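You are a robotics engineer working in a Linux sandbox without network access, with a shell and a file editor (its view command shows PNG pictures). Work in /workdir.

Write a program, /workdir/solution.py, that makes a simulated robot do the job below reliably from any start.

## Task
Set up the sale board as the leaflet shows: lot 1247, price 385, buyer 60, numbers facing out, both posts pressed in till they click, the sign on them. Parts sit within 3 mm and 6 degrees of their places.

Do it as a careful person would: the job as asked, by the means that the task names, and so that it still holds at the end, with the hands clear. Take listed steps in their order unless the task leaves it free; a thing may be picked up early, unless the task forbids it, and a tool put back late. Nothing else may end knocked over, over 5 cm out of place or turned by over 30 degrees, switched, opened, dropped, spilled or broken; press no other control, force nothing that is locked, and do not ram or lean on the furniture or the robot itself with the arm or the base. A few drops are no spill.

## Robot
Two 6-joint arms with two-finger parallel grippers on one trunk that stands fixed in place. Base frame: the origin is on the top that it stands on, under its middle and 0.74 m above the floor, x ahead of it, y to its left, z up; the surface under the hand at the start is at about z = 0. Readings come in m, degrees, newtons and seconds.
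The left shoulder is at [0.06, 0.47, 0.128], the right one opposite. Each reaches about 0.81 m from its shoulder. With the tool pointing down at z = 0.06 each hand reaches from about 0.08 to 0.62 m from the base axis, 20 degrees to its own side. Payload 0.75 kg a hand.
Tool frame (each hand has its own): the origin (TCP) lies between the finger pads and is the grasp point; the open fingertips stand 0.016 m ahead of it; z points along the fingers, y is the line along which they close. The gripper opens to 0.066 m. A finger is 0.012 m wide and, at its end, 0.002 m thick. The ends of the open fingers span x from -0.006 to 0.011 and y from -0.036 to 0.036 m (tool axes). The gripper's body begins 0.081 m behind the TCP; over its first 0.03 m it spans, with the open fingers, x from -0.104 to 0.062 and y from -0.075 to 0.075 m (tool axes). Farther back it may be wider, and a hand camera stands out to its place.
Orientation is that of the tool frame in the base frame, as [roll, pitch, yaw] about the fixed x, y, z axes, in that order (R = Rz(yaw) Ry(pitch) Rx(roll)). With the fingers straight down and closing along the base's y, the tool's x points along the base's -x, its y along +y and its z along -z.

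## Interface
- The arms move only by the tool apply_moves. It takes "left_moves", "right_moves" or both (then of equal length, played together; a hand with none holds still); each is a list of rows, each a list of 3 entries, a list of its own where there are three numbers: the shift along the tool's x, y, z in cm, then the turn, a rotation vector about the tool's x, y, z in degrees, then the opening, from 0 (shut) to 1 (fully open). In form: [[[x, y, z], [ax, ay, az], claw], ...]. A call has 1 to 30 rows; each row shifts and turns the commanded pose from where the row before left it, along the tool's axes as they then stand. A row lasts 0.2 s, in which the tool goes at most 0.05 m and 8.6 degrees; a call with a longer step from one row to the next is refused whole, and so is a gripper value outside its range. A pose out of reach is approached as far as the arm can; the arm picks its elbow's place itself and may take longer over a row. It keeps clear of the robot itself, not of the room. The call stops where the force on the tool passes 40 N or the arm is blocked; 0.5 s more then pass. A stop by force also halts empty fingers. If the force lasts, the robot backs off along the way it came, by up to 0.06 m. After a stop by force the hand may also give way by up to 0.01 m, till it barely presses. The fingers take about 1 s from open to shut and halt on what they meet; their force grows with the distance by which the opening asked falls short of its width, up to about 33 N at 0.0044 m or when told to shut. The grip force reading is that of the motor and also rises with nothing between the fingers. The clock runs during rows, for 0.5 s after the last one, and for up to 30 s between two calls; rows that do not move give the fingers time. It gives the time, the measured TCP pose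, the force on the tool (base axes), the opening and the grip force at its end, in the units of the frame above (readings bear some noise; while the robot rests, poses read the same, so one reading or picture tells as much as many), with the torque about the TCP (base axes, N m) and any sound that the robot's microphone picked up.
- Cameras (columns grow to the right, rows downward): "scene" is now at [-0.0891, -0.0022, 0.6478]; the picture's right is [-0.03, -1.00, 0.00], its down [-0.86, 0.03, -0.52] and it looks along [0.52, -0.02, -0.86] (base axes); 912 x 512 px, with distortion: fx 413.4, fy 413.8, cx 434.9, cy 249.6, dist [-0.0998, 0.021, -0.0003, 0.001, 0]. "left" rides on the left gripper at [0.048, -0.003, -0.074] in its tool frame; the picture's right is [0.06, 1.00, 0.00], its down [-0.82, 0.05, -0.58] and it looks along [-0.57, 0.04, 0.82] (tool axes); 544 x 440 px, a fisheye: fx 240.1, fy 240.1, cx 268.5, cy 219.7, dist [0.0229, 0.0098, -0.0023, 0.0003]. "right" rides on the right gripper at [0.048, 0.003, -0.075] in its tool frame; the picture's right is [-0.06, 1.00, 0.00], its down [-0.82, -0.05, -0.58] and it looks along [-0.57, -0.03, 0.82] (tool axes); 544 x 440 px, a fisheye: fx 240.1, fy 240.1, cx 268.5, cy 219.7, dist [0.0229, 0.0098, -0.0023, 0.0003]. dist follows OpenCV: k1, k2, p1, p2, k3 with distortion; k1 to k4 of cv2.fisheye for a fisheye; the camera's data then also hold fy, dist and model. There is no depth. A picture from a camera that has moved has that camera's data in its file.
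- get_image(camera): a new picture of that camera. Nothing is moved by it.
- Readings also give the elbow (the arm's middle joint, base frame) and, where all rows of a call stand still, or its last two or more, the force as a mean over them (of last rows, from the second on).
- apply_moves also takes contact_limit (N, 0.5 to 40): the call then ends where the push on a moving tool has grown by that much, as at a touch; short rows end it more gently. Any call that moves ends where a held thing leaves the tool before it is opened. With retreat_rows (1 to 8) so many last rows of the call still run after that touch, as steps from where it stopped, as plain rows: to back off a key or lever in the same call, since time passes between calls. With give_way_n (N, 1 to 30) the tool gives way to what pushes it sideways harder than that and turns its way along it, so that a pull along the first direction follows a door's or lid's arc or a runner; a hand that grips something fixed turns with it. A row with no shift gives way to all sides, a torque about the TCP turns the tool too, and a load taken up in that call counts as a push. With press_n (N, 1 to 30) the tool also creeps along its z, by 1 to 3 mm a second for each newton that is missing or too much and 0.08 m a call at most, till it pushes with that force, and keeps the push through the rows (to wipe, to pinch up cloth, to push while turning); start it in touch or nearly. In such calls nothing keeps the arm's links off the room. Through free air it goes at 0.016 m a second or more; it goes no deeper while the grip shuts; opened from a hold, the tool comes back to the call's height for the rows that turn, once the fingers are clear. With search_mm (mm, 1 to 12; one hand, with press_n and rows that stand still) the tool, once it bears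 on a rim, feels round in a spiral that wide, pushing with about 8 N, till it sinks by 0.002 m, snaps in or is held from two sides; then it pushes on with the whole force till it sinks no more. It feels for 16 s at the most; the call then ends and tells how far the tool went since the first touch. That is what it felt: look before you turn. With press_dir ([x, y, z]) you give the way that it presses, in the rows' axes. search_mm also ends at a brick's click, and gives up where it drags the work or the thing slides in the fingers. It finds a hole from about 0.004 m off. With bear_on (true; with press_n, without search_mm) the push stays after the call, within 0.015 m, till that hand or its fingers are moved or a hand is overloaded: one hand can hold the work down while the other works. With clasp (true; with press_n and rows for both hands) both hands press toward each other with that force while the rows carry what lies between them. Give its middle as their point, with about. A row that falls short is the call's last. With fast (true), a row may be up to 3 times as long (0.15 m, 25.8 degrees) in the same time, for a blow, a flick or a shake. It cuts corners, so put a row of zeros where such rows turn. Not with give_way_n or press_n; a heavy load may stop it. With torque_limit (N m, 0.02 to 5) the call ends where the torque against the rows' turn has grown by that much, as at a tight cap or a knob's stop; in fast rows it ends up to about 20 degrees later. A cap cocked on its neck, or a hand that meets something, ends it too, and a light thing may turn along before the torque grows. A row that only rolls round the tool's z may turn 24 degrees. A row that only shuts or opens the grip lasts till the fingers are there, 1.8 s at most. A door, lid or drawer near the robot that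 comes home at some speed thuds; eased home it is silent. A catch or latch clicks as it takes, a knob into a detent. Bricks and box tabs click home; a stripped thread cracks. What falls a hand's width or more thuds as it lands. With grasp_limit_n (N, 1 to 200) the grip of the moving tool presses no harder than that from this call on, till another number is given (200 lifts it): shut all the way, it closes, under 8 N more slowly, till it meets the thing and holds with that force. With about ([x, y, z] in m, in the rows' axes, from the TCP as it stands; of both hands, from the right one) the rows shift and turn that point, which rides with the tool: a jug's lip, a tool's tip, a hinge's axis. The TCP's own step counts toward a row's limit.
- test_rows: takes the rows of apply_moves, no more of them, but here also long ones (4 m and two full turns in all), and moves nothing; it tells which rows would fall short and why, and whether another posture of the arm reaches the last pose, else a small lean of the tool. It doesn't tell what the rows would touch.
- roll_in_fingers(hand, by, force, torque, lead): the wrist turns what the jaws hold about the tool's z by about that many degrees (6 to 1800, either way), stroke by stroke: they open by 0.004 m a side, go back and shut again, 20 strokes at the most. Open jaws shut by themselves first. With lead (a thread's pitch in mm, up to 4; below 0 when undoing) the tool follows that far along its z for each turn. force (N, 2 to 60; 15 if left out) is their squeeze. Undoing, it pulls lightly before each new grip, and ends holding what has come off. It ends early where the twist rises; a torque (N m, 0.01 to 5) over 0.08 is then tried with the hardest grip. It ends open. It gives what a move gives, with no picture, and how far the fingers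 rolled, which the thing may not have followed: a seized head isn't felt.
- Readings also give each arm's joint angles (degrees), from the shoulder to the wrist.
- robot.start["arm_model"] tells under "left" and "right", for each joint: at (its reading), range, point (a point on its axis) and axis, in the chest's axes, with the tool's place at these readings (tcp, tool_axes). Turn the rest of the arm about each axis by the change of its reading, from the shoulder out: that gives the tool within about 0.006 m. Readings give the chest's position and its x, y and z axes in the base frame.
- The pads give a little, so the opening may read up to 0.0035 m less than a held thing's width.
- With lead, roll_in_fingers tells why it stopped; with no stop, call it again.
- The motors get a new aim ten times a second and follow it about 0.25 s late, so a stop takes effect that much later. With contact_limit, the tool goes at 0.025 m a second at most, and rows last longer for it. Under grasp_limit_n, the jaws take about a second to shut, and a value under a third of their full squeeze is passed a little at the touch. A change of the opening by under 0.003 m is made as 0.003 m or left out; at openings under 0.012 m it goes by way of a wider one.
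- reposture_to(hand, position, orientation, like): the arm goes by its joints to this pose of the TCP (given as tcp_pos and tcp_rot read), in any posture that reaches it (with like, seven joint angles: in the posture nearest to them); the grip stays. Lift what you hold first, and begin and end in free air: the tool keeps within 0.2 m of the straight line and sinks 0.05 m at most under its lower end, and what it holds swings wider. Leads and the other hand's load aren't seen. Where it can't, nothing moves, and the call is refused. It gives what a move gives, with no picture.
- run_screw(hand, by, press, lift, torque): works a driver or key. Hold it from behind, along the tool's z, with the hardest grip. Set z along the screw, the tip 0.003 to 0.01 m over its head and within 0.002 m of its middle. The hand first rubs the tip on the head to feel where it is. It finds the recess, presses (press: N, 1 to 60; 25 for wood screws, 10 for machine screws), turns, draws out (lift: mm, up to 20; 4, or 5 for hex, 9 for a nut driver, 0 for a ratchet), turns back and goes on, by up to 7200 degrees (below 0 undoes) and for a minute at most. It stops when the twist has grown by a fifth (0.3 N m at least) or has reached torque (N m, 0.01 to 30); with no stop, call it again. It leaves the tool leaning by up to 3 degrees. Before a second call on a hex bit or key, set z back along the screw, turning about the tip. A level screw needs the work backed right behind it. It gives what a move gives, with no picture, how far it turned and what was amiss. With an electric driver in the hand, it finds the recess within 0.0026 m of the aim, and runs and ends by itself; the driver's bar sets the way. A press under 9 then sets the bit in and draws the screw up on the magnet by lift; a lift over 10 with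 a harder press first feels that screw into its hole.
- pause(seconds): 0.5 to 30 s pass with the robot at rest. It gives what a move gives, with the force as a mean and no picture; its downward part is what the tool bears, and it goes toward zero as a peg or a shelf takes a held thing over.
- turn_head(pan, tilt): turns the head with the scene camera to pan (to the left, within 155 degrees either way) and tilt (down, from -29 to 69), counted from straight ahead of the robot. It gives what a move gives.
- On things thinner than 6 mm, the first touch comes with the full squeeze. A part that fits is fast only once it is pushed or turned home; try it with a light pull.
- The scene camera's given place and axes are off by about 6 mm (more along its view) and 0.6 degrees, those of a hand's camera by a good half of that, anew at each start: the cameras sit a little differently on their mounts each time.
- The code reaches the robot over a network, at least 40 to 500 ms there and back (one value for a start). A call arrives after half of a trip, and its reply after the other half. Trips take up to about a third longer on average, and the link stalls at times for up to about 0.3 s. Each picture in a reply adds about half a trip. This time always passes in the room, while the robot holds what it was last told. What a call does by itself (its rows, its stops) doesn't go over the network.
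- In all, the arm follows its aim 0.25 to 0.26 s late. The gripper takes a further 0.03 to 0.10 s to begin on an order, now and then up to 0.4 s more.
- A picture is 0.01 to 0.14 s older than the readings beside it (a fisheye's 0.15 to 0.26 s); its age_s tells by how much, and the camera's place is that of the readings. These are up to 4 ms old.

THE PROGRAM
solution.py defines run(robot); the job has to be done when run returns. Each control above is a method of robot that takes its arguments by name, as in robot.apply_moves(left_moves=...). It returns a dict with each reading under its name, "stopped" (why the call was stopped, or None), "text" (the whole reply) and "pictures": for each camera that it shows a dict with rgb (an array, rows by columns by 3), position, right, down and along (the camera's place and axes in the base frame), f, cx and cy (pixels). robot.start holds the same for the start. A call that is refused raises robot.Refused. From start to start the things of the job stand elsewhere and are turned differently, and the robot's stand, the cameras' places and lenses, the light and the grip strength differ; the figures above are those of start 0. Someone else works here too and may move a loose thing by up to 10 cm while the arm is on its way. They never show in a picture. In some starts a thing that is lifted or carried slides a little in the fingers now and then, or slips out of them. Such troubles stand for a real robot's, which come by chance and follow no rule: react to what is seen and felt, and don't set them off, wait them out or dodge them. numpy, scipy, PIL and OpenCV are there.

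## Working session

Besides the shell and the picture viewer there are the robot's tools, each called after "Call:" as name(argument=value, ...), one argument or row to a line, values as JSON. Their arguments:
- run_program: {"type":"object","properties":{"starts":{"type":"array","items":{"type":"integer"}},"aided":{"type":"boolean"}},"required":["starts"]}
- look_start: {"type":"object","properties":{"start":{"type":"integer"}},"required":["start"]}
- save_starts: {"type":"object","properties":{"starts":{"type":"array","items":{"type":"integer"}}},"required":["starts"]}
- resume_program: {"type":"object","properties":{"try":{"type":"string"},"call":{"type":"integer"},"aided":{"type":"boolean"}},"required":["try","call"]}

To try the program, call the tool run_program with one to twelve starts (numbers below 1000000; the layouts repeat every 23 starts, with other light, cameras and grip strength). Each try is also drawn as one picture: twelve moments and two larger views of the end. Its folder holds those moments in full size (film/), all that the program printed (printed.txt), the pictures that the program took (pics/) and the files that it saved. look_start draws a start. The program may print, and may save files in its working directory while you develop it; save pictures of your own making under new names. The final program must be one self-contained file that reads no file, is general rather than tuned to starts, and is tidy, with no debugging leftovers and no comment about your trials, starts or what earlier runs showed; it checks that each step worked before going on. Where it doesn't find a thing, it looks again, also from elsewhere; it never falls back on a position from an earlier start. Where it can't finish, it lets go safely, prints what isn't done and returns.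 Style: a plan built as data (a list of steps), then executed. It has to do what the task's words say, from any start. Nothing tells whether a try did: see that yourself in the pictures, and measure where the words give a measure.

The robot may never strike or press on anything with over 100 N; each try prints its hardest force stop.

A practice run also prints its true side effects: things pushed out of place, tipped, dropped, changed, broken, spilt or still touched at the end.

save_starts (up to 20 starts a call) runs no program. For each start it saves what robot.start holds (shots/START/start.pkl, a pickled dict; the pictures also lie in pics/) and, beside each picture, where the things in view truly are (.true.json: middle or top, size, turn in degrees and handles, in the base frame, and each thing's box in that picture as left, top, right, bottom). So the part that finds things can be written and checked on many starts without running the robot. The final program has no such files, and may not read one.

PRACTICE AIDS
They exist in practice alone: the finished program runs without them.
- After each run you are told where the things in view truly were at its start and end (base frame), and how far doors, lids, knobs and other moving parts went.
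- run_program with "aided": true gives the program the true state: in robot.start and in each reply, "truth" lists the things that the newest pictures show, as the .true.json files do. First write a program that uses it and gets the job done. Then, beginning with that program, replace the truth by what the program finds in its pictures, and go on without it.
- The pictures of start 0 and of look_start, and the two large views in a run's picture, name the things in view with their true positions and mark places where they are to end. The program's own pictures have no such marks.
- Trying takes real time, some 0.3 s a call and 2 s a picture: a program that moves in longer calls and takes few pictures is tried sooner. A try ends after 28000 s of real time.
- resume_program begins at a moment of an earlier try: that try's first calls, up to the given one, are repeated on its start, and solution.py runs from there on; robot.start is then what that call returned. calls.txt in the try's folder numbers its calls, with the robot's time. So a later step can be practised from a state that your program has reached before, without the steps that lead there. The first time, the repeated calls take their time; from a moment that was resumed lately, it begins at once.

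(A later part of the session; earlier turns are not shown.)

```bash
cd /workdir && cat src/60_paths.py src/65_planner.py
```

```text
# ---------------------------------------------------------------- paths

DOWN = turn(1, np.pi)
PARKED = {hand: inverse(hand, pose(SHOULDER[hand] + (.19, 0, .18)) @ DOWN) for hand in HANDS}
ARM_POINTS = [(1, np.array([.2 * UP, .3 * UP, ELBOW])), (2, np.outer(np.linspace(.05, .3, 6), UP))]
ARM_RADIUS, TRAVEL_ROOM = 52 * MM, 20 * MM
EFFORT = np.array([.45, .45, .35, .2, .25, .12])


class Room:
    """All that one arm has to keep clear of, but for the given things; what the hand holds goes with it."""

    def __init__(self, belief, hand, without=(), extra=()):
        held = [thing for thing in belief.things if thing.parent == hand]
        (_, right, _), (far, left, _) = belief.mat.min(0) / MM, belief.mat.max(0) / MM
        walls = Shape([(box(-500, 1000, -1000, 1000, -100, 0), 'mat'), (box(far, far + 200, -900, 900, 0, 900), 'mat'),
                       (box(-400, far, right - 200, right, 0, 900), 'mat'),
                       (box(200, far, left + 80, left + 300, 0, 280), 'mat')])
        self.hand = hand
        self.solids = Solids(belief.bodies([hand, *held, *without]) + [(walls, np.eye(4)), *extra])
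        self.load = np.vstack([np.zeros((0, 3))] + [apply(thing.relative, thing.shape.outline) for thing in held])

    def clearance(self, q, opening, loaded=True):
        """The least room that the arm has at each of the joint angles q."""
        frames, load = links(self.hand, np.atleast_2d(q)), self.load[:len(self.load) * loaded]
        points = np.vstack([GRIPPER, load])
        points = points + np.multiply.outer(opening / 2, np.outer(np.pad(GRIPPER_SIDE, (0, len(load))), (0, 1, 0)))
        arm = np.concatenate([apply(frames[k], along) for k, along in ARM_POINTS], 1)
        room = self.solids.distance(apply(frames[-1], points), .04) - np.pad(GRIPPER_ROOM, (0, len(load)))
        return np.minimum(room.min(1), self.solids.distance(arm, .08).min(1) - ARM_RADIUS)

    def route(self, start, goal, opening):
        """The shortest free way, as joint angles, among those over raised and drawn-in postures."""
        ends = np.array([start, goal])
        at_ends, known = self.clearance(ends, opening), {}
        postures = [[end] + self.ways_out(end) for end in ends]

        def free(a, b):
            key = a.tobytes() + b.tobytes()
            if key not in known:
                q = np.linspace(a, b, 3 + int(norm((b - a) * EFFORT) / .012))
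                needed = np.minimum((at_ends + .15 * norm((q[:, None] - ends) * EFFORT)).min(1), TRAVEL_ROOM)
                known[key] = (self.clearance(q, opening) > needed - 2 * MM).all()
            return known[key]

        ways = [[start, a, b, goal] for a in postures[0] for b in postures[1]]
        ways += [[start, a, c, d, b, goal] for a in postures[0][1:4] for b in postures[1][1:4]
                 for c in postures[0][-3:] for d in postures[1][-3:]]
        ways = [[q for q, after in zip(way, way[1:] + [None]) if q is not after] for way in ways]
        for way in sorted(ways, key=lambda way: norm(np.diff(way, axis=0) * EFFORT).sum() + .02 * len(way)):
            if all(free(a, b) for a, b in zip(way, way[1:])):
                return way[1:]
        return None

    def ways_out(self, q):
        T = forward(self.hand, q)
        moved = [shift(z=.03) @ T, T @ shift(z=-.04), shift(z=.07) @ T, shift(z=.12) @ T, shift(z=.19) @ T]
        ways = [inverse(self.hand, T) for T in moved] + [q - np.array([0, lean, 0, 0, 0, 0]) * DEG for lean in (14, 30)]
        ways += [np.r_[q[0], np.array(posture) * DEG, q[5]] for posture in ((-12, 85, 0, 100), (-38, 112, 0, 100))]
        return list(np.clip(ways, np.minimum(JOINT_LOW[self.hand], q), np.maximum(JOINT_HIGH[self.hand], q)))


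def stations(belief, hands, spots, normals, close, lowest=.12):
    """Hands and joint angles, the best first, from which a camera sees spots that face along the normals.
    A spot counts in full when it is seen as large as from straight ahead at the distance `close`."""
    ranked = []
    for hand in hands:
        near = spots[RANDOM.integers(len(spots), size=12000)] * (1, 1, 0)
        places = near + RANDOM.uniform((-1, -1, 0), (1, 1, 1), near.shape) * (close, close, .33 - lowest) + lowest * UP
        leans = twist(RANDOM.normal(size=(len(near), 6)) * (0, 0, 0, .4, .4, 0))
        q = inverse(hand, pose(places) @ leans @ turn(2, RANDOM.uniform(-np.pi, np.pi, len(near))) @ DOWN)
        q = q[(leeway(hand, q) > 5 * DEG) & (abs(q[:, 3]) < 60 * DEG)]
        eyes = forward(hand, q) @ belief.mounts[hand]
        seen, toward = unit(apply(inv(eyes), spots)), eyes[:, None, :3, 3] - spots
        merits = np.clip((unit(toward) * normals).sum(-1) * close / norm(toward), 0, 1)
        merits *= (seen[..., 1] < -.17) & (seen[..., 2] > .68)
        merits /= 1 + .3 * norm((q - belief.joints(hand)) * EFFORT)[:, None]
        room, order = Room(belief, hand), np.argsort(-merits.sum(1))[:150]
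        for k in order[room.clearance(q[order], FULL_OPENING) > 24 * MM][:40] if len(q) else ():
            unhidden = room.solids.cast(eyes[k, :3, 3], -unit(toward[k]))[0] > norm(toward[k]) - 3 * MM
            ranked.append((merits[k] @ unhidden, hand, q[k]))
    return [(hand, q) for merit, hand, q in sorted(ranked, key=lambda entry: -entry[0]) if merit > 0]
# ---------------------------------------------------------------- planning

BACK, LIFT = shift(z=-.045), shift(z=.038)
TAKING_ROOM, LEAVING_ROOM = 12 * MM, 9 * MM

# A grip is the tool's pose in a thing's frame, first with open jaws and then shut, for they turn a skew thing square.
Grip = namedtuple('Grip', 'open shut span width cost')
Leg = namedtuple('Leg', 'hand grip site goal cost')
Drag = namedtuple('Drag', 'hand grip path blockers')


def grips_on(shape, anchors, jaws, tilts):
    """The grips that leave the palm clear, of all anchors (pose, cost), jaws and tilts about their closing line.
    Jaws are: their yaw when open and when shut (degrees), the thing's width for each (mm), and a cost."""
    solid, grips = Solids([(shape, np.eye(4))]), []
    for (anchor, extra), (yaw, square, span, width, cost), half, tilt in itertools.product(anchors, jaws, (0, 180), tilts):
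        tools = anchor @ turn(2, (np.array([yaw, square]) + half) * DEG) @ turn(1, tilt * DEG) @ DOWN @ pose(-PAD)
        if solid.distance(apply(tools[1], GRIPPER[GRIPPER_SIDE == 0])).min() > 8 * MM:
            grips.append(Grip(*tools, span * MM, width * MM, cost + extra))
    return grips


def round_jaws(width):
    return [(yaw, yaw, width, width, 0) for yaw in range(0, 180, 20)]


FLAT_JAWS = [(0, 0, 18, 18, 0)]
BLOCK_JAWS = FLAT_JAWS + [(90, 90, 40, 40, 1), (66, 66, 44, 42, 3), (114, 114, 44, 42, 3)] + [
    (side * yaw, 0, span, 18, cost) for yaw, span, cost in ((15, 26, 2), (30, 33, 4)) for side in (-1, 1)]
BLOCK_GRIPS = grips_on(BLOCKS['white'], [(T @ shift(z=.039), 0) for T in TURNOVERS[::2]], BLOCK_JAWS, range(-70, 71, 10))
GRIPS = dict(sign=grips_on(SIGN, [(shift(x * MM, 0, .033), (x / 40) ** 2) for x in range(-60, 61, 20)], FLAT_JAWS,
                           range(-50, 51, 10)),
             post=grips_on(POST, [(shift(z=.0845), 0)], round_jaws(8), range(-60, 61, 10))
             + grips_on(POST, [(shift(z=.06), 1)], round_jaws(14), (-50, -40, 0, 40, 50)),
             board=grips_on(BOARD, [(shift(-.095, y * MM, (height + 19) * MM), 0) for _, _, _, height, y, _ in STEPS],
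                            [(0, 0, 12, 12, 0)], range(-50, 51, 10)),
             **dict.fromkeys(DIGITS, BLOCK_GRIPS))


def stances(tools):
    """The tool at a grip, backed away from it and lifted from it."""
    return np.array([tools, tools @ BACK, LIFT @ tools])


def awkwardness(hand, tools, allowance=0.):
    """The cost of gripping at tool poses, by their lean and by the joints' leeway; infinite out of reach."""
    lean = np.arccos(np.clip(-tools[..., 2, 2], -1, 1))
    costs = (lean / (30 * DEG)) ** 2 + (tools[..., 2, 1] / .12) ** 2
    worthwhile = (costs < 9) & (norm(tools[..., :3, 3] - HAND_LENGTH * tools[..., :3, 2] - SHOULDER[hand]) < .61)
    spare = np.full(costs.shape, -np.inf)
    spare[worthwhile] = leeway(hand, inverse(hand, stances(tools[worthwhile]))).min(0)
    return np.where(spare > -allowance, costs + np.clip(1 - spare / (5 * DEG), 0, 2) ** 2, np.inf)


def crowding(room, tools, openings):
    """The cost of what stands close to the hand at tool poses; infinite where it would touch."""
    q = inverse(room.hand, stances(tools))
    spare = room.clearance(q.reshape(-1, 6), np.tile(openings, 3), loaded=False).reshape(3, -1).min(0)
    return np.where(spare > .5 * MM, np.clip((8 * MM - spare) / (4 * MM), 0, 9) ** 2, np.inf)


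def table_sites(belief, thing, rests, count, keep_clear):
    """Free places on the mat for a thing, most of them where both hands reach."""
    spots = np.c_[RANDOM.uniform(.08, .56, 12 * count), RANDOM.normal(0, .17, 12 * count), np.zeros(12 * count)]
    sites = pose(spots) @ turn(2, RANDOM.uniform(-np.pi, np.pi, len(spots))) @ RANDOM.choice(rests, len(spots))
    points = apply(sites, thing.shape.outline[::3])
    free = ((points > belief.mat.min(0) + .03) & (points < belief.mat.max(0) - .03))[..., :2].all((1, 2))
    free &= Solids(belief.bodies([thing, *HANDS]) + list(keep_clear)).distance(points).min(1) > .022
    return sites[free][:count]


class Transfer:
    """The ways to take a thing to one of its goal poses, or aside if it has none, with stops at spare sites.

    Its tables run over site, hand and grip. Site 0 is where the thing is; the last grip is the one it is held by.
    """

    def __init__(self, belief, thing, goals, spares):
        self.held = thing.parent in HANDS and (HANDS.index(thing.parent), len(GRIPS[thing.kind]))
        width = belief.openings[thing.parent] if self.held else 0
        self.grips = GRIPS[thing.kind] + [Grip(inv(thing.relative), inv(thing.relative), width, width, 0)]
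        opened, shut, self.spans, widths, extras = (np.array(column) for column in zip(*self.grips))
        self.sites, self.goals = np.array([belief.where(thing), *goals, *spares]), len(goals)
        self.tools, self.rooms = self.sites[:, None] @ opened, [Room(belief, hand, [thing]) for hand in HANDS]
        self.costs = np.stack([awkwardness(hand, self.tools, bool(self.held) * DEG) + extras for hand in HANDS], 1)
        self.costs += norm(self.sites[:, :2, 3] - self.sites[0, :2, 3])[:, None, None]
        self.unchecked = np.isfinite(self.costs)
        self.becomes = np.array([abs(opened[:-1] - T).sum((1, 2)).argmin() for T in shut[:-1]] + [len(shut) - 1])
        self.barred = np.tile(np.where(self.becomes == np.arange(len(shut)), 0, np.inf), (len(self.sites), 1, 1))
        self.barred[0] = np.inf
        if thing.kind == 'post':
            self.barred[1:1 + len(goals), :, widths > 11 * MM] = np.inf
        self.ends = np.arange(len(self.sites)) <= (len(goals) or np.inf)
        self.relay_cost = 3.5 if thing.kind in DIGITS else 7

    def cheapest(self):
        """The cost and the links (site, hand, grip) of the best way, as far as the tables know."""
        onward = np.where(self.ends, 0, np.inf)
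        for _ in range(3):
            puts = self.costs + self.barred + onward[:, None, None]
            takes = self.costs + puts.min(0)[:, self.becomes]
            takes[..., -1] = np.inf
            onward = np.where(self.ends, 0, takes.min((1, 2)) + self.relay_cost)
        hand, grip = self.held or divmod(takes[0].argmin(), len(self.grips))
        cost, links = puts[:, hand, grip].min() if self.held else takes[0, hand, grip], [(0, hand, grip)]
        while np.isfinite(cost):
            site = puts[:, hand, self.becomes[grip]].argmin()
            links.append((site, hand, self.becomes[grip]))
            if self.ends[site]:
                break
            hand, grip = divmod(takes[site].argmin(), len(self.grips))
            links.append((site, hand, grip))
        return cost, links

    def first_leg(self):
        """Checks the best way for room, with the next best grips at its sites, till one stands."""
        for _ in range(200):
            cost, links = self.cheapest()
            doubtful = [link for link in links[bool(self.held):] if self.unchecked[link]]
            if not np.isfinite(cost):
                break
            if not doubtful:
                (_, hand, grip), site = links[0], links[1][0]
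                note('plan', round(cost, 1), [(int(s), HANDS[h][0], int(g), round(float(self.costs[s, h, g]), 1)) for s, h, g in links])  #dev
                return Leg(HANDS[hand], self.grips[grip], self.sites[site], site - 1 if site <= self.goals else None, cost)
            for site, hand, grip in doubtful:
                waiting = np.flatnonzero(self.unchecked[site, hand])
                batch = np.union1d([grip], waiting[np.argsort(self.costs[site, hand, waiting])[:8]])
                batch = batch[self.unchecked[site, hand, batch]]
                if len(batch):
                    openings = self.spans[batch] + (LEAVING_ROOM if site else TAKING_ROOM)
                    self.costs[site, hand, batch] += crowding(self.rooms[hand], self.tools[site, batch], openings)
                    self.unchecked[site, hand, batch] = False
        return None


def plan_leg(belief, thing, goals, rests, keep_clear=()):
    """The first leg of a transfer; more and more spare sites are tried while the best way is awkward."""
    best = None
    for count, good_enough in ((0, 5), (200, 14), (900, 0)):
        spares = table_sites(belief, thing, rests, count, keep_clear) if count else []
        transfer = Transfer(belief, thing, goals, spares)
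        leg = transfer.first_leg()
        if leg and (best is None or leg.cost < best.cost):
            best = leg
        if best and best.cost < good_enough or goals and np.isinf(transfer.costs[1:1 + len(goals)]).all():
            break
    return best


def remoteness(boards, spots):
    """How far spots on the board lie outside the hands' easy reach, for each of the board's poses."""
    spots = apply(boards, spots)
    reach = np.min([norm((spots - SHOULDER[hand])[..., :2]) for hand in HANDS], 0)
    return ((np.maximum(reach - .53, 0) ** 2 + np.maximum(.19 - spots[..., 0], 0) ** 2) / .03 ** 2).sum(-1)


def plan_drag(belief, board, spots, movable):
    """The best pull on one of the board's labels to bring spots on it within reach, or None if none helps.
    The board trails the hand as on a pivot. Its blockers are the movable things that must go first."""
    start, centre, gyration = belief.where(board), np.array([0, .026, 0]), .15
    loose = [thing for thing in belief.things if thing is not board and thing.parent is None]
    outlines = [apply(belief.where(thing), thing.shape.outline) for thing in loose] + [np.vstack(BODY.corners)]
    tolls = np.array([4 if thing in movable else np.inf for thing in loose] + [np.inf])
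    opened, room, choices = np.array([grip.open for grip in GRIPS['board']]), {}, []
    pivots = apply(opened, PAD)[:, 0] * (1, 1, 0)
    for hand in HANDS:
        room[hand] = awkwardness(hand, start @ opened)
        reached = np.isfinite(room[hand])
        if reached.any():
            room[hand][reached] += crowding(Room(belief, hand), start @ opened[reached], np.full(reached.sum(), .026))

    def gaps(T):
        return np.array([norm(np.maximum(abs(apply(inv(T), points)) - BOARD.high, 0)[:, :2]).min() for points in outlines])

    for pivot, heading in itertools.product(np.unique(pivots.round(4), axis=0), np.arange(0, 360, 10) * DEG):
        path, step, blocked = [start], np.array([np.cos(heading), np.sin(heading), 0]) * .01, np.zeros(len(tolls), bool)
        while len(path) < 25 and np.isfinite(tolls[blocked].sum()):
            lever = path[-1][:3, :3] @ (pivot - centre)
            swing = np.cross(lever, step)[2] / (gyration ** 2 + lever @ lever)
            path.append(pose(step) @ path[-1] @ pose(pivot) @ turn(2, swing) @ pose(-pivot))
            blocked = blocked | (gaps(path[-1]) < np.minimum(.012 + .0008 * len(path), gaps(start) - MM))
            choices.append((remoteness(path[-1], spots) + tolls[blocked].sum() + .15 * len(path), list(path), pivot, blocked))
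    drags = []
    for cost, path, pivot, blocked in sorted(choices, key=lambda choice: choice[0])[:200]:
        for hand in HANDS:
            efforts = room[hand] + awkwardness(hand, np.array(path)[::-3, None] @ opened).max(0)
            efforts[norm(pivots - pivot) > MM] = np.inf
            if cost + efforts.min() / 2 < np.inf and remoteness(path[-1], spots) < remoteness(start, spots) - 2:
                blockers = [thing for thing, there in zip(loose, blocked) if there]
                drags.append((cost + efforts.min() / 2, Drag(hand, GRIPS['board'][efforts.argmin()], path, blockers)))
    return min(drags, key=lambda entry: entry[0])[1] if drags else None
```

```bash
cd /workdir && cat src/70_arms.py src/80_job.py
```

```text
# ---------------------------------------------------------------- moving

STIFFNESS = np.array([60, 255, 225, 90, 150, 10])
FAST, BRISK, SLOW = .045, .015, .006


class Arms:
    """Moves the hands through true poses, making up for the joints' errors and for their friction."""

    def __init__(self, robot, belief):
        self.robot, self.belief, self.reply = robot, belief, robot.start
        self.orders = {hand: None for hand in HANDS}
        self.claws = {hand: 1. for hand in HANDS}
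        self.trims = {hand: np.zeros((2, 6)) for hand in HANDS}
        self.rising = {hand: np.zeros(6, bool) for hand in HANDS}
        self.unsure, self.sounds = set(HANDS), ''

    def take_in(self, reply):
        self.reply, self.sounds = reply, self.sounds + str(reply.get('heard', ''))
        self.belief.read(reply)
        return reply

    def lag(self, hand, q, rising):
        """By how much each joint comes to rest beyond its order, after it has risen or fallen."""
        weight = weight_moments(hand, q)[1]
        usual = np.where(rising, [-.12, .04 * weight, 0, -.22, -.22, -.22], [.12, .24 * weight, .7, .22, .22, .22])
        return usual * DEG + self.trims[hand][rising.astype(int), np.arange(6)]

    def settle(self, hand):
        """In free air: makes the order known again after a call that changed it."""
        if hand in self.unsure:
            q = self.belief.angles[hand]
            T = forward(hand, q - self.lag(hand, q, np.ones(6, bool)) / 2 - self.lag(hand, q, np.zeros(6, bool)) / 2)
            self.orders[hand] = T
            with contextlib.suppress(self.robot.Refused):
                self.take_in(self.robot.reposture_to(
                    hand=hand, position=T[:3, 3].tolist(), like=self.reply[hand + '_joint angles'],
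                    orientation=Rotation.from_matrix(T[:3, :3]).as_euler('xyz', True).tolist()))
                self.unsure.discard(hand)

    def rows(self, hand, orders):
        rows, T = [], self.orders[hand]
        for target in orders:
            step = untwist(inv(T) @ target)
            step = np.r_[np.round(step[:3] * 100, 2), np.round(step[3:] / DEG, 1)] + 0.
            T = T @ twist(step * np.repeat([.01, DEG], 3))
            rows.append(([step[:3].tolist(), step[3:].tolist(), self.claws[hand]], T))
        return rows

    def send(self, hand, orders, **options):
        """Plays the orders; gives the last reply. A stop or a pose out of reach ends them early."""
        rows = self.rows(hand, orders)
        for first in range(0, len(rows), 30):
            moves, reached = zip(*rows[first:first + 30])
            reply = self.take_in(self.robot.apply_moves(**{hand + '_moves': list(moves)}, **options))
            self.orders[hand] = reached[-1]
            if reply['stopped'] or 'press_n' in options or any('out of reach' in key for key in reply):
                self.orders[hand] = tool_reading(reply, hand)
                self.unsure.add(hand)
                break
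        return self.reply

    def orders_for(self, hand, way, stride, push=np.zeros(3)):
        """The orders that lead through true joint angles; where a joint turns back, its play is taken up first."""
        here, order, rising = self.belief.angles[hand], inverse(hand, self.orders[hand]), self.rising[hand].copy()
        play = np.sort([self.lag(hand, here, np.full(6, up)) for up in (False, True)], 0) + [[-.25 * DEG], [.25 * DEG]]
        orders, lag = [], np.clip(here - order, *play)
        for q in way:
            there = q - self.belief.joint_error(hand, q - self.belief.joint_error(hand, q))
            moving = abs(there - here) > .06 * DEG
            rising = np.where(moving, there > here, rising)
            taken_up = np.where(moving, self.lag(hand, here, rising), lag)
            stops = [here - lag - .8 * (taken_up - lag)] if abs(taken_up - lag).max() > .5 * DEG else []
            lag = np.where(moving, self.lag(hand, there, rising), lag)
            strain = jacobian(hand, q)[:3].T @ push / STIFFNESS
            for stop, longest in zip(stops + [there - lag + strain], [FAST] * len(stops) + [stride]):
                probe = forward(hand, np.linspace(order, stop, 9))
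                steps = untwist(inv(probe[:-1]) @ probe[1:]) * 8
                count = np.ceil(max(norm(steps[:, :3]).max() / longest, norm(steps[:, 3:]).max() / (8 * DEG), 1))
                orders += list(forward(hand, np.linspace(order, stop, int(count) + 1)[1:]))
                order = stop
            here = there
        return orders, rising

    def follow(self, hand, way, stride, free=True, push=np.zeros(3), **options):
        """Goes through true joint angles and rests. In free air it learns how the joints lag."""
        orders, rising = self.orders_for(hand, way, stride, push)
        before = self.belief.angles[hand]
        reply = self.send(hand, orders + orders[-1:], **options)
        q, self.rising[hand] = self.belief.angles[hand], rising
        if free and hand not in self.unsure and stride < FAST:
            miss = q - inverse(hand, self.orders[hand]) - self.lag(hand, q, rising)
            moved = np.where(rising, q - before, before - q) > .3 * DEG
            self.trims[hand][rising.astype(int), np.arange(6)] += .25 * moved * np.clip(miss, -DEG, DEG)
        return reply

    def line(self, hand, T, stride=SLOW, **options):
        """Takes the tool straight to a true pose."""
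        start = self.belief.where(hand)
        step = untwist(inv(start) @ T)
        shares = np.linspace(0, 1, 2 + int(norm(step[:3]) / max(stride, .012)))[1:]
        return self.follow(hand, inverse(hand, start @ twist(np.outer(shares, step))), stride, **options)

    def open_to(self, hand, opening):
        self.claws[hand] = round(min(opening / FULL_OPENING, 1.), 3)
        return self.send(hand, [self.orders[hand]])

    def feel_in(self, hand):
        """With a held thing bearing on a rim: feels round for the hole."""
        down = -self.belief.where(hand)[2, :3]
        self.send(hand, 2 * [self.orders[hand]], press_n=7, search_mm=4, press_dir=down.round(3).tolist())

    def travel(self, hand, q, opening=None):
        """Takes a free way to true joint angles; an empty hand opens or shuts to `opening` on the way."""
        self.settle(hand)
        widest = max(self.belief.openings[hand], opening or 0)
        way = Room(self.belief, hand).route(self.belief.joints(hand), q, widest)
        if way is None:
            raise Trouble(f'no free way for the {hand} hand')
        if opening is not None:
            self.claws[hand] = round(min(opening / FULL_OPENING, 1.), 3)
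        reply = self.follow(hand, way, FAST)
        if reply['stopped']:
            raise Trouble(f'the {hand} hand was stopped on its way: {reply["stopped"]}')

    def park(self, hand):
        if norm((self.belief.joints(hand) - PARKED[hand]) * EFFORT) > .02:
            self.travel(hand, PARKED[hand])

    def draw_in(self, hand):
        """Parks a hand before anything is known of the table: first up and in, then round."""
        self.settle(hand)
        q = self.belief.joints(hand)
        upright = np.array([0, -5, 80, 0, 105, 0]) * DEG
        self.follow(hand, [np.r_[q[0], upright[1:]], upright, PARKED[hand]], FAST)
# ---------------------------------------------------------------- the job

# A step: a thing of some kind goes by that depth into its seat on the board, turned any of those ways.
Step = namedtuple('Step', 'name kind digit seat turns depth')
ROWS = (('lot', 'white', '1247'), ('price', 'yellow', '385'), ('buyer', 'blue', '60'))
PLAN = ([Step(f'the {digit} of the {title}', paint, digit, seat, [0], POCKET_DEPTH * MM)
         for title, paint, number in ROWS for digit, seat in zip(number, SEATS['board'][paint])]
        + [Step(f'the {side} post', 'post', None, seat, range(0, 360, 20), POST_DEPTH * MM)
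           for side, seat in zip(('left', 'right'), SEATS['board']['post'])]
        + [Step('the sign', 'sign', None, SEATS['board']['sign'][0], [0, 180], (POST_LENGTH - POST_SHOULDER) * MM)])
SURE = 6
MOVES_A_STEP, TROUBLES_A_STEP = 24, 8


class Job:
    def __init__(self, robot):
        self.robot, self.belief = robot, Belief(robot.start)
        self.arms, self.clicked = Arms(robot, self.belief), set()

    # ---- looking

    def look(self, camera):
        belief = self.belief
        self.view = View(camera, self.robot.get_image(camera=camera)['pictures'][camera], belief.balances, belief.mat)
        if belief.mat is None:
            belief.learn_mat(self.view)
        seen = belief.observe(self.view)
        audit(self, camera, seen)  #dev
        return seen

    def step_back(self):
        """Takes the hands out of the way and looks at the whole table."""
        for hand in HANDS:
            self.check_hold(hand)
            self.arms.park(hand)
        self.look('scene')

    def look_from_near(self, spots, normals, close, lowest=.12):
        options = stations(self.belief, HANDS, spots, normals, close, lowest)
        if not options:
            raise Trouble('there is no place to look from')
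        hand, q = options[0]
        self.arms.park(HANDS[1 - HANDS.index(hand)])
        self.arms.travel(hand, q)
        return self.look(hand)

    def hunt(self, things):
        """Looks over the mat with the hands' cameras, first where the head can't see, till the things are found."""
        belief = self.belief
        spots = RANDOM.uniform(belief.mat.min(0) + .02 * UP, belief.mat.max(0) + .02 * UP, (400, 3))
        spots = spots[Solids(belief.bodies()).distance(spots) > .01]
        eye = belief.eye(self.view, belief.x)[:3, 3]
        hidden = Solids(belief.bodies()).cast(eye, unit(spots - eye))[0] < norm(spots - eye)
        spots = np.vstack([spots[::3], spots[hidden]])
        for _ in range(10):
            if all(thing.known for thing in things) or len(spots) < 3:
                break
            self.look_from_near(spots, UP, .3, .22)
            toward = spots - self.view.eye[:3, 3]
            clear = Solids(belief.bodies()).cast(self.view.eye[:3, 3], unit(toward))[0] > norm(toward)
            spots = spots[~(clear & self.view.holds(self.view.project(spots), 40) & (norm(toward) < .45))]

    def inspect(self, blocks):
        """Looks closely at those faces of blocks that have been read least well."""
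        faces = [(self.belief.where(block) @ TURNOVERS[k] @ PRINTS[n][0], block.prints.get((k, n), (0, 0))[0])
                 for block in blocks for k, n in np.ndindex(len(TURNOVERS), len(PRINTS))]
        faces = np.array([face for face, detail in faces if face[2, 2] > -.5 and RANDOM.random() < 8 / (detail + 1)]
                         or [face for face, _ in faces])
        self.look_from_near(faces[:, :3, 3], faces[:, :3, 2], .1)

    def expect(self, hand, places):
        """Looks with a hand's camera and makes sure that things show, each near the place it was planned for."""
        seen = self.look(hand)
        for thing, planned in places.items():
            if thing not in seen:
                raise Trouble(f'the {thing.kind} does not show where it should')
            corners = np.vstack(thing.shape.corners)
            if planned is not None and norm(apply(self.belief.where(thing), corners) - apply(planned, corners)).max() > .018:
                raise Trouble(f'the {thing.kind} has moved')

    # ---- choosing

    def turnover(self, thing):
        """The pose, in a thing's frame, of the frame in which it stands upright and faces front."""
        if thing.kind not in DIGITS:
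            return np.eye(4)
        for digit in DIGITS[thing.kind]:
            block, turnover, _, _ = self.belief.identify(thing.kind, digit)
            if block is thing:
                return TURNOVERS[turnover]
        return TURNOVERS[thing.odds().max(1).argmax()]

    def seats(self, step, thing):
        """The poses on the board that a step allows a thing."""
        return list(step.seat @ turn(2, np.array(step.turns) * DEG) @ inv(self.turnover(thing)))

    def sits(self, step, thing):
        error = inv(step.seat) @ inv(self.belief.where(self.belief.board)) @ self.belief.where(thing) @ self.turnover(thing)
        swing = np.arctan2(error[1, 0], error[0, 0])
        square = thing.kind == 'post' or np.cos(swing - np.array(step.turns) * DEG).max() > np.cos(4 * DEG)
        return thing.parent not in HANDS and square and error[2, 2] > np.cos(4 * DEG) and norm(error[:3, 3]) < 2.8 * MM

    def candidates(self, step):
        """The things that can serve for a step; it looks till it is sure of them."""
        belief = self.belief
        wanted = [belief.board] + [thing for thing in belief.stock if thing.kind == step.kind]
        for attempt in range(7):
            if step.digit and belief.board.known and belief.all(step.kind):
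                block, _, odds, rival = belief.identify(step.kind, step.digit)
                if block and odds > SURE:
                    return [block]
                if block and (rival or attempt % 2) or all(thing.known for thing in wanted):
                    self.inspect({block, rival} - {None})
                    continue
            elif all(thing.known for thing in wanted):
                return wanted[1:]
            self.hunt(wanted)
        raise Trouble(f'{step.name} was not found')

    def done(self, step):
        return any(self.sits(step, thing) and (thing.kind != 'post' or thing in self.clicked)
                   for thing in self.candidates(step))

    def held(self):
        return next((thing for thing in self.belief.things if thing.parent in HANDS), None)

    def plan(self, thing, step, keep_clear=()):
        """The next leg for a thing: toward a step's seat or, with no step, aside."""
        upright = inv(self.turnover(thing))
        goals = [self.belief.where(self.belief.board) @ seat for seat in self.seats(step, thing)] if step else []
        overturned = (self.belief.where(thing) @ inv(upright))[2, 2] < -.5 and thing.parent not in HANDS
        rests = np.array(resting_poses(thing.shape)[:6 if overturned else 1]) @ upright
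        return plan_leg(self.belief, thing, goals, rests, keep_clear)

    # ---- handling

    def check_hold(self, hand):
        """Raises nothing; a thing that has left the fingers is lost."""
        thing = self.held()
        if thing and thing.parent == hand and self.belief.openings[hand] < 3 * MM:
            self.belief.lose(thing)
            print(f'The {thing.kind} has slipped from the {hand} hand.')

    def home_in(self, hand, target, places, tolerance):
        """Goes to a pose that depends on what is seen, and looks, till the tool is there."""
        for _ in range(3):
            self.arms.line(hand, target(), BRISK)
            self.expect(hand, places)
            error = untwist(inv(self.belief.where(hand)) @ target())
            miss = self.belief.where(hand)[:3, :3] @ error[:3]
            note('home', miss / MM, error[3:] / DEG)  #dev
            if norm(miss * (1, 1, .4)) < tolerance and norm(error[3:]) < 1.2 * DEG:
                return
        if norm(miss) > 4 * MM:
            raise Trouble(f'the {hand} hand does not get to its place')

    def seize(self, thing, hand, grip):
        """Shuts a hand on a thing."""
        belief, arms, planned = self.belief, self.arms, self.belief.where(thing)
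        arms.travel(hand, inverse(hand, planned @ grip.open @ BACK), grip.span + TAKING_ROOM)
        turnover = self.turnover(thing)
        self.expect(hand, {thing: planned})
        if (self.turnover(thing) != turnover).any():
            raise Trouble('a block reads otherwise from near')
        self.home_in(hand, lambda: belief.where(thing) @ grip.open, {thing: planned}, 2 * MM)
        arms.open_to(hand, 0)
        note('shut', thing.kind, round(belief.openings[hand] / MM, 1), 'for', grip.width / MM)  #dev
        if abs(belief.openings[hand] + MM - grip.width) > 3.5 * MM + .4 * abs(grip.span - grip.width):
            self.let_go(hand, grip.span)
            raise Trouble(f'the grip on the {thing.kind} has the wrong width')

    def let_go(self, hand, width):
        self.arms.open_to(hand, width + LEAVING_ROOM)
        self.arms.line(hand, self.belief.where(hand) @ BACK, BRISK, free=False)

    def take(self, thing, hand, grip):
        belief = self.belief
        self.seize(thing, hand, grip)
        self.clicked.discard(thing)
        belief.hand_over(thing, hand)
        thing.relative = thing.relative @ grip.open @ inv(grip.shut)
        belief.loosen(thing, spread(.7, 3, .7, 3, 1, 4) * (1 + grip.cost / 2), belief.where(hand) @ pose(PAD))
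        belief.insist(lambda x: pose(-PAD) @ inv(belief.where(hand, x)) @ belief.where(thing, x) @ grip.shut @ pose(PAD),
                      spread(20, .3, 20, .4, 20, .6 * (1 + 3 * grip.cost)))
        self.arms.line(hand, LIFT @ belief.where(hand), BRISK, free=False)
        self.check_hold(hand)

    def put(self, thing, parent, seat, depth):
        """Sets a held thing into a seat of that depth, or onto the table (parent None)."""
        belief, arms, hand = self.belief, self.arms, thing.parent
        places = {thing: None, **({parent: belief.where(parent)} if parent else {})}

        def tool(height):
            return shift(z=height) @ belief.where(parent) @ seat @ inv(thing.relative)

        def height():
            return belief.where(thing)[2, 3] - (belief.where(parent) @ seat)[2, 3]

        def lower(to, newtons=0.):
            arms.line(hand, shift(z=to - height()) @ belief.where(hand), free=False, push=-newtons * UP)
            note('lowered to', round(height() / MM, 1), 'for', round(to / MM, 1), newtons, np.round(arms.reply[hand + '_wrist_force']))  #dev

        arms.travel(hand, inverse(hand, tool(LIFT[2, 3])))
        belief.loosen(thing, spread(1, .1, 1, .2, 1.5, .3), belief.where(hand))
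        self.expect(hand, places)
        if not np.isfinite(awkwardness(hand, tool(0)[None], 2 * DEG)):
            raise Trouble(f'the {thing.kind} has turned in the fingers')
        self.home_in(hand, lambda: tool(depth + 5 * MM), places, .8 * MM if depth else 4 * MM)
        arms.sounds = ''
        if depth:
            arms.line(hand, tool(depth - 7 * MM), free=False)
            note('entered', round((depth - height()) / MM, 1))  #dev
            if height() > depth - 3.5 * MM:
                arms.feel_in(hand)
                note('felt', round((depth - height()) / MM, 1), arms.reply['text'][-300:])  #dev
            if height() > depth - 2.5 * MM:
                arms.line(hand, tool(LIFT[2, 3]), BRISK, free=False)
                raise Trouble(f'the {thing.kind} does not go in')
        lower(0, 4 if depth else 1.5)
        for newtons in (14, 22, 28, 34) if depth and thing.kind == 'post' else (10,) * bool(depth):
            if 'snap' not in arms.sounds and (thing.kind == 'post' or height() > 1.5 * MM):
                lower(min(height(), 0), newtons)
        if 'snap' in arms.sounds:
            self.clicked.add(thing)
        if thing.kind == 'post':
            lower(height() + .5 * MM)
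        belief.hand_over(thing, parent)
        belief.loosen(thing, spread(1.5, 1.5, 3, 1.5, 1.5, 1.5))
        if not depth:
            belief.insist(lambda x: inv(seat) @ belief.where(thing, x), spread(50, 50, .2, .15, .15, 50))
        if parent:
            belief.loosen(parent, on_table(.4, .15))
        self.let_go(hand, belief.openings[hand])
        self.expect(hand, {thing: None})
        note('put', thing.kind, untwist(inv(seat) @ thing.relative) * np.repeat([1000, 1 / DEG], 3))  #dev

    def drag(self, hand, grip, path):
        belief, board = self.belief, self.belief.board
        self.seize(board, hand, grip)
        before = belief.where(hand)
        way = np.array(path[1:]) @ inv(path[0]) @ before
        self.arms.follow(hand, inverse(hand, way), .01, free=False)
        self.arms.line(hand, belief.where(hand), free=False)
        reached = norm(way[:, :3, 3] - belief.where(hand)[:3, 3]).argmin()
        belief.set(board, None, path[1 + reached], on_table(8, 4))
        self.let_go(hand, grip.width + 8 * MM)
        self.look(hand)
        note('dragged', len(path) - 1, reached + 1, untwist(inv(path[1 + reached]) @ belief.where(board)) * np.repeat([1000, 1 / DEG], 3))  #dev

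    def move(self, thing, step, leg, keep_clear=()):
        """Carries out one leg. Once the thing is in the hand, the leg is planned anew for the grip as it is."""
        if thing.parent not in HANDS:
            self.take(thing, leg.hand, leg.grip)
            leg = thing.known and self.plan(thing, step, keep_clear)
        if not leg:
            raise Trouble(f'there is no way on for the {thing.kind}')
        if leg.goal is None:
            self.put(thing, None, leg.site, 0)
        else:
            self.put(thing, self.belief.board, self.seats(step, thing)[leg.goal], step.depth)

    def advance(self, step):
        """Does one move toward a step: with its thing, or to bring the board within reach."""
        belief, held = self.belief, self.held()
        things = [thing for thing in self.candidates(step) if thing not in self.clicked]
        things = [thing for thing in things if thing is held or self.sits(step, thing)] or things
        legs = {thing: leg for thing in things if held in (None, thing) and (leg := self.plan(thing, step))}
        thing = min(legs, key=lambda thing: legs[thing].cost, default=None)
        if held and not thing:
            return self.move(held, None, self.plan(held, None))
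        if not thing or legs[thing].cost > 16 and not held:
            spare = belief.identify('yellow', '9')[0]
            drag = plan_drag(belief, belief.board, np.array([later.seat[:3, 3] for later in PLAN[PLAN.index(step):]]),
                             [other for other in belief.things if other.kind in LIGHT and other is not spare])
            if drag and drag.blockers:
                lane = [(BOARD, T) for T in drag.path[::-2]]
                note('clearing', len(drag.blockers))  #dev
                leg = self.plan(drag.blockers[0], None, lane)
                if not leg:
                    raise Trouble('the way of the board cannot be cleared')
                return self.move(drag.blockers[0], None, leg, lane)
            if drag:
                return self.drag(drag.hand, drag.grip, drag.path)
        if not thing:
            raise Trouble(f'{step.name} is out of reach')
        self.move(thing, step, legs[thing])

    def carry_out(self, step):
        """Moves and checks till a step is done; after trouble it steps back, looks and plans anew."""
        troubles = 0
        note('=====', step.name)  #dev
        for _ in range(MOVES_A_STEP):
            try:
                if self.done(step):
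                    return True
                self.advance(step)
                self.step_back()
            except (Trouble, self.robot.Refused) as trouble:
                print(f'At {step.name}: {trouble}.')
                note('TROUBLE', trouble)  #dev
                troubles += 1
                if troubles == TROUBLES_A_STEP:
                    break
                with contextlib.suppress(Trouble, self.robot.Refused):
                    self.step_back()
        return False


def run(robot):
    job = Job(robot)
    for hand in HANDS:
        job.arms.draw_in(hand)
    job.look('scene')
    job.hunt([thing for thing in job.belief.stock if thing is not job.belief.leaflet])
    for step in PLAN:
        if not job.carry_out(step):
            print('Not done:', step.name)
            return
    print('The sale board is set up.')
```

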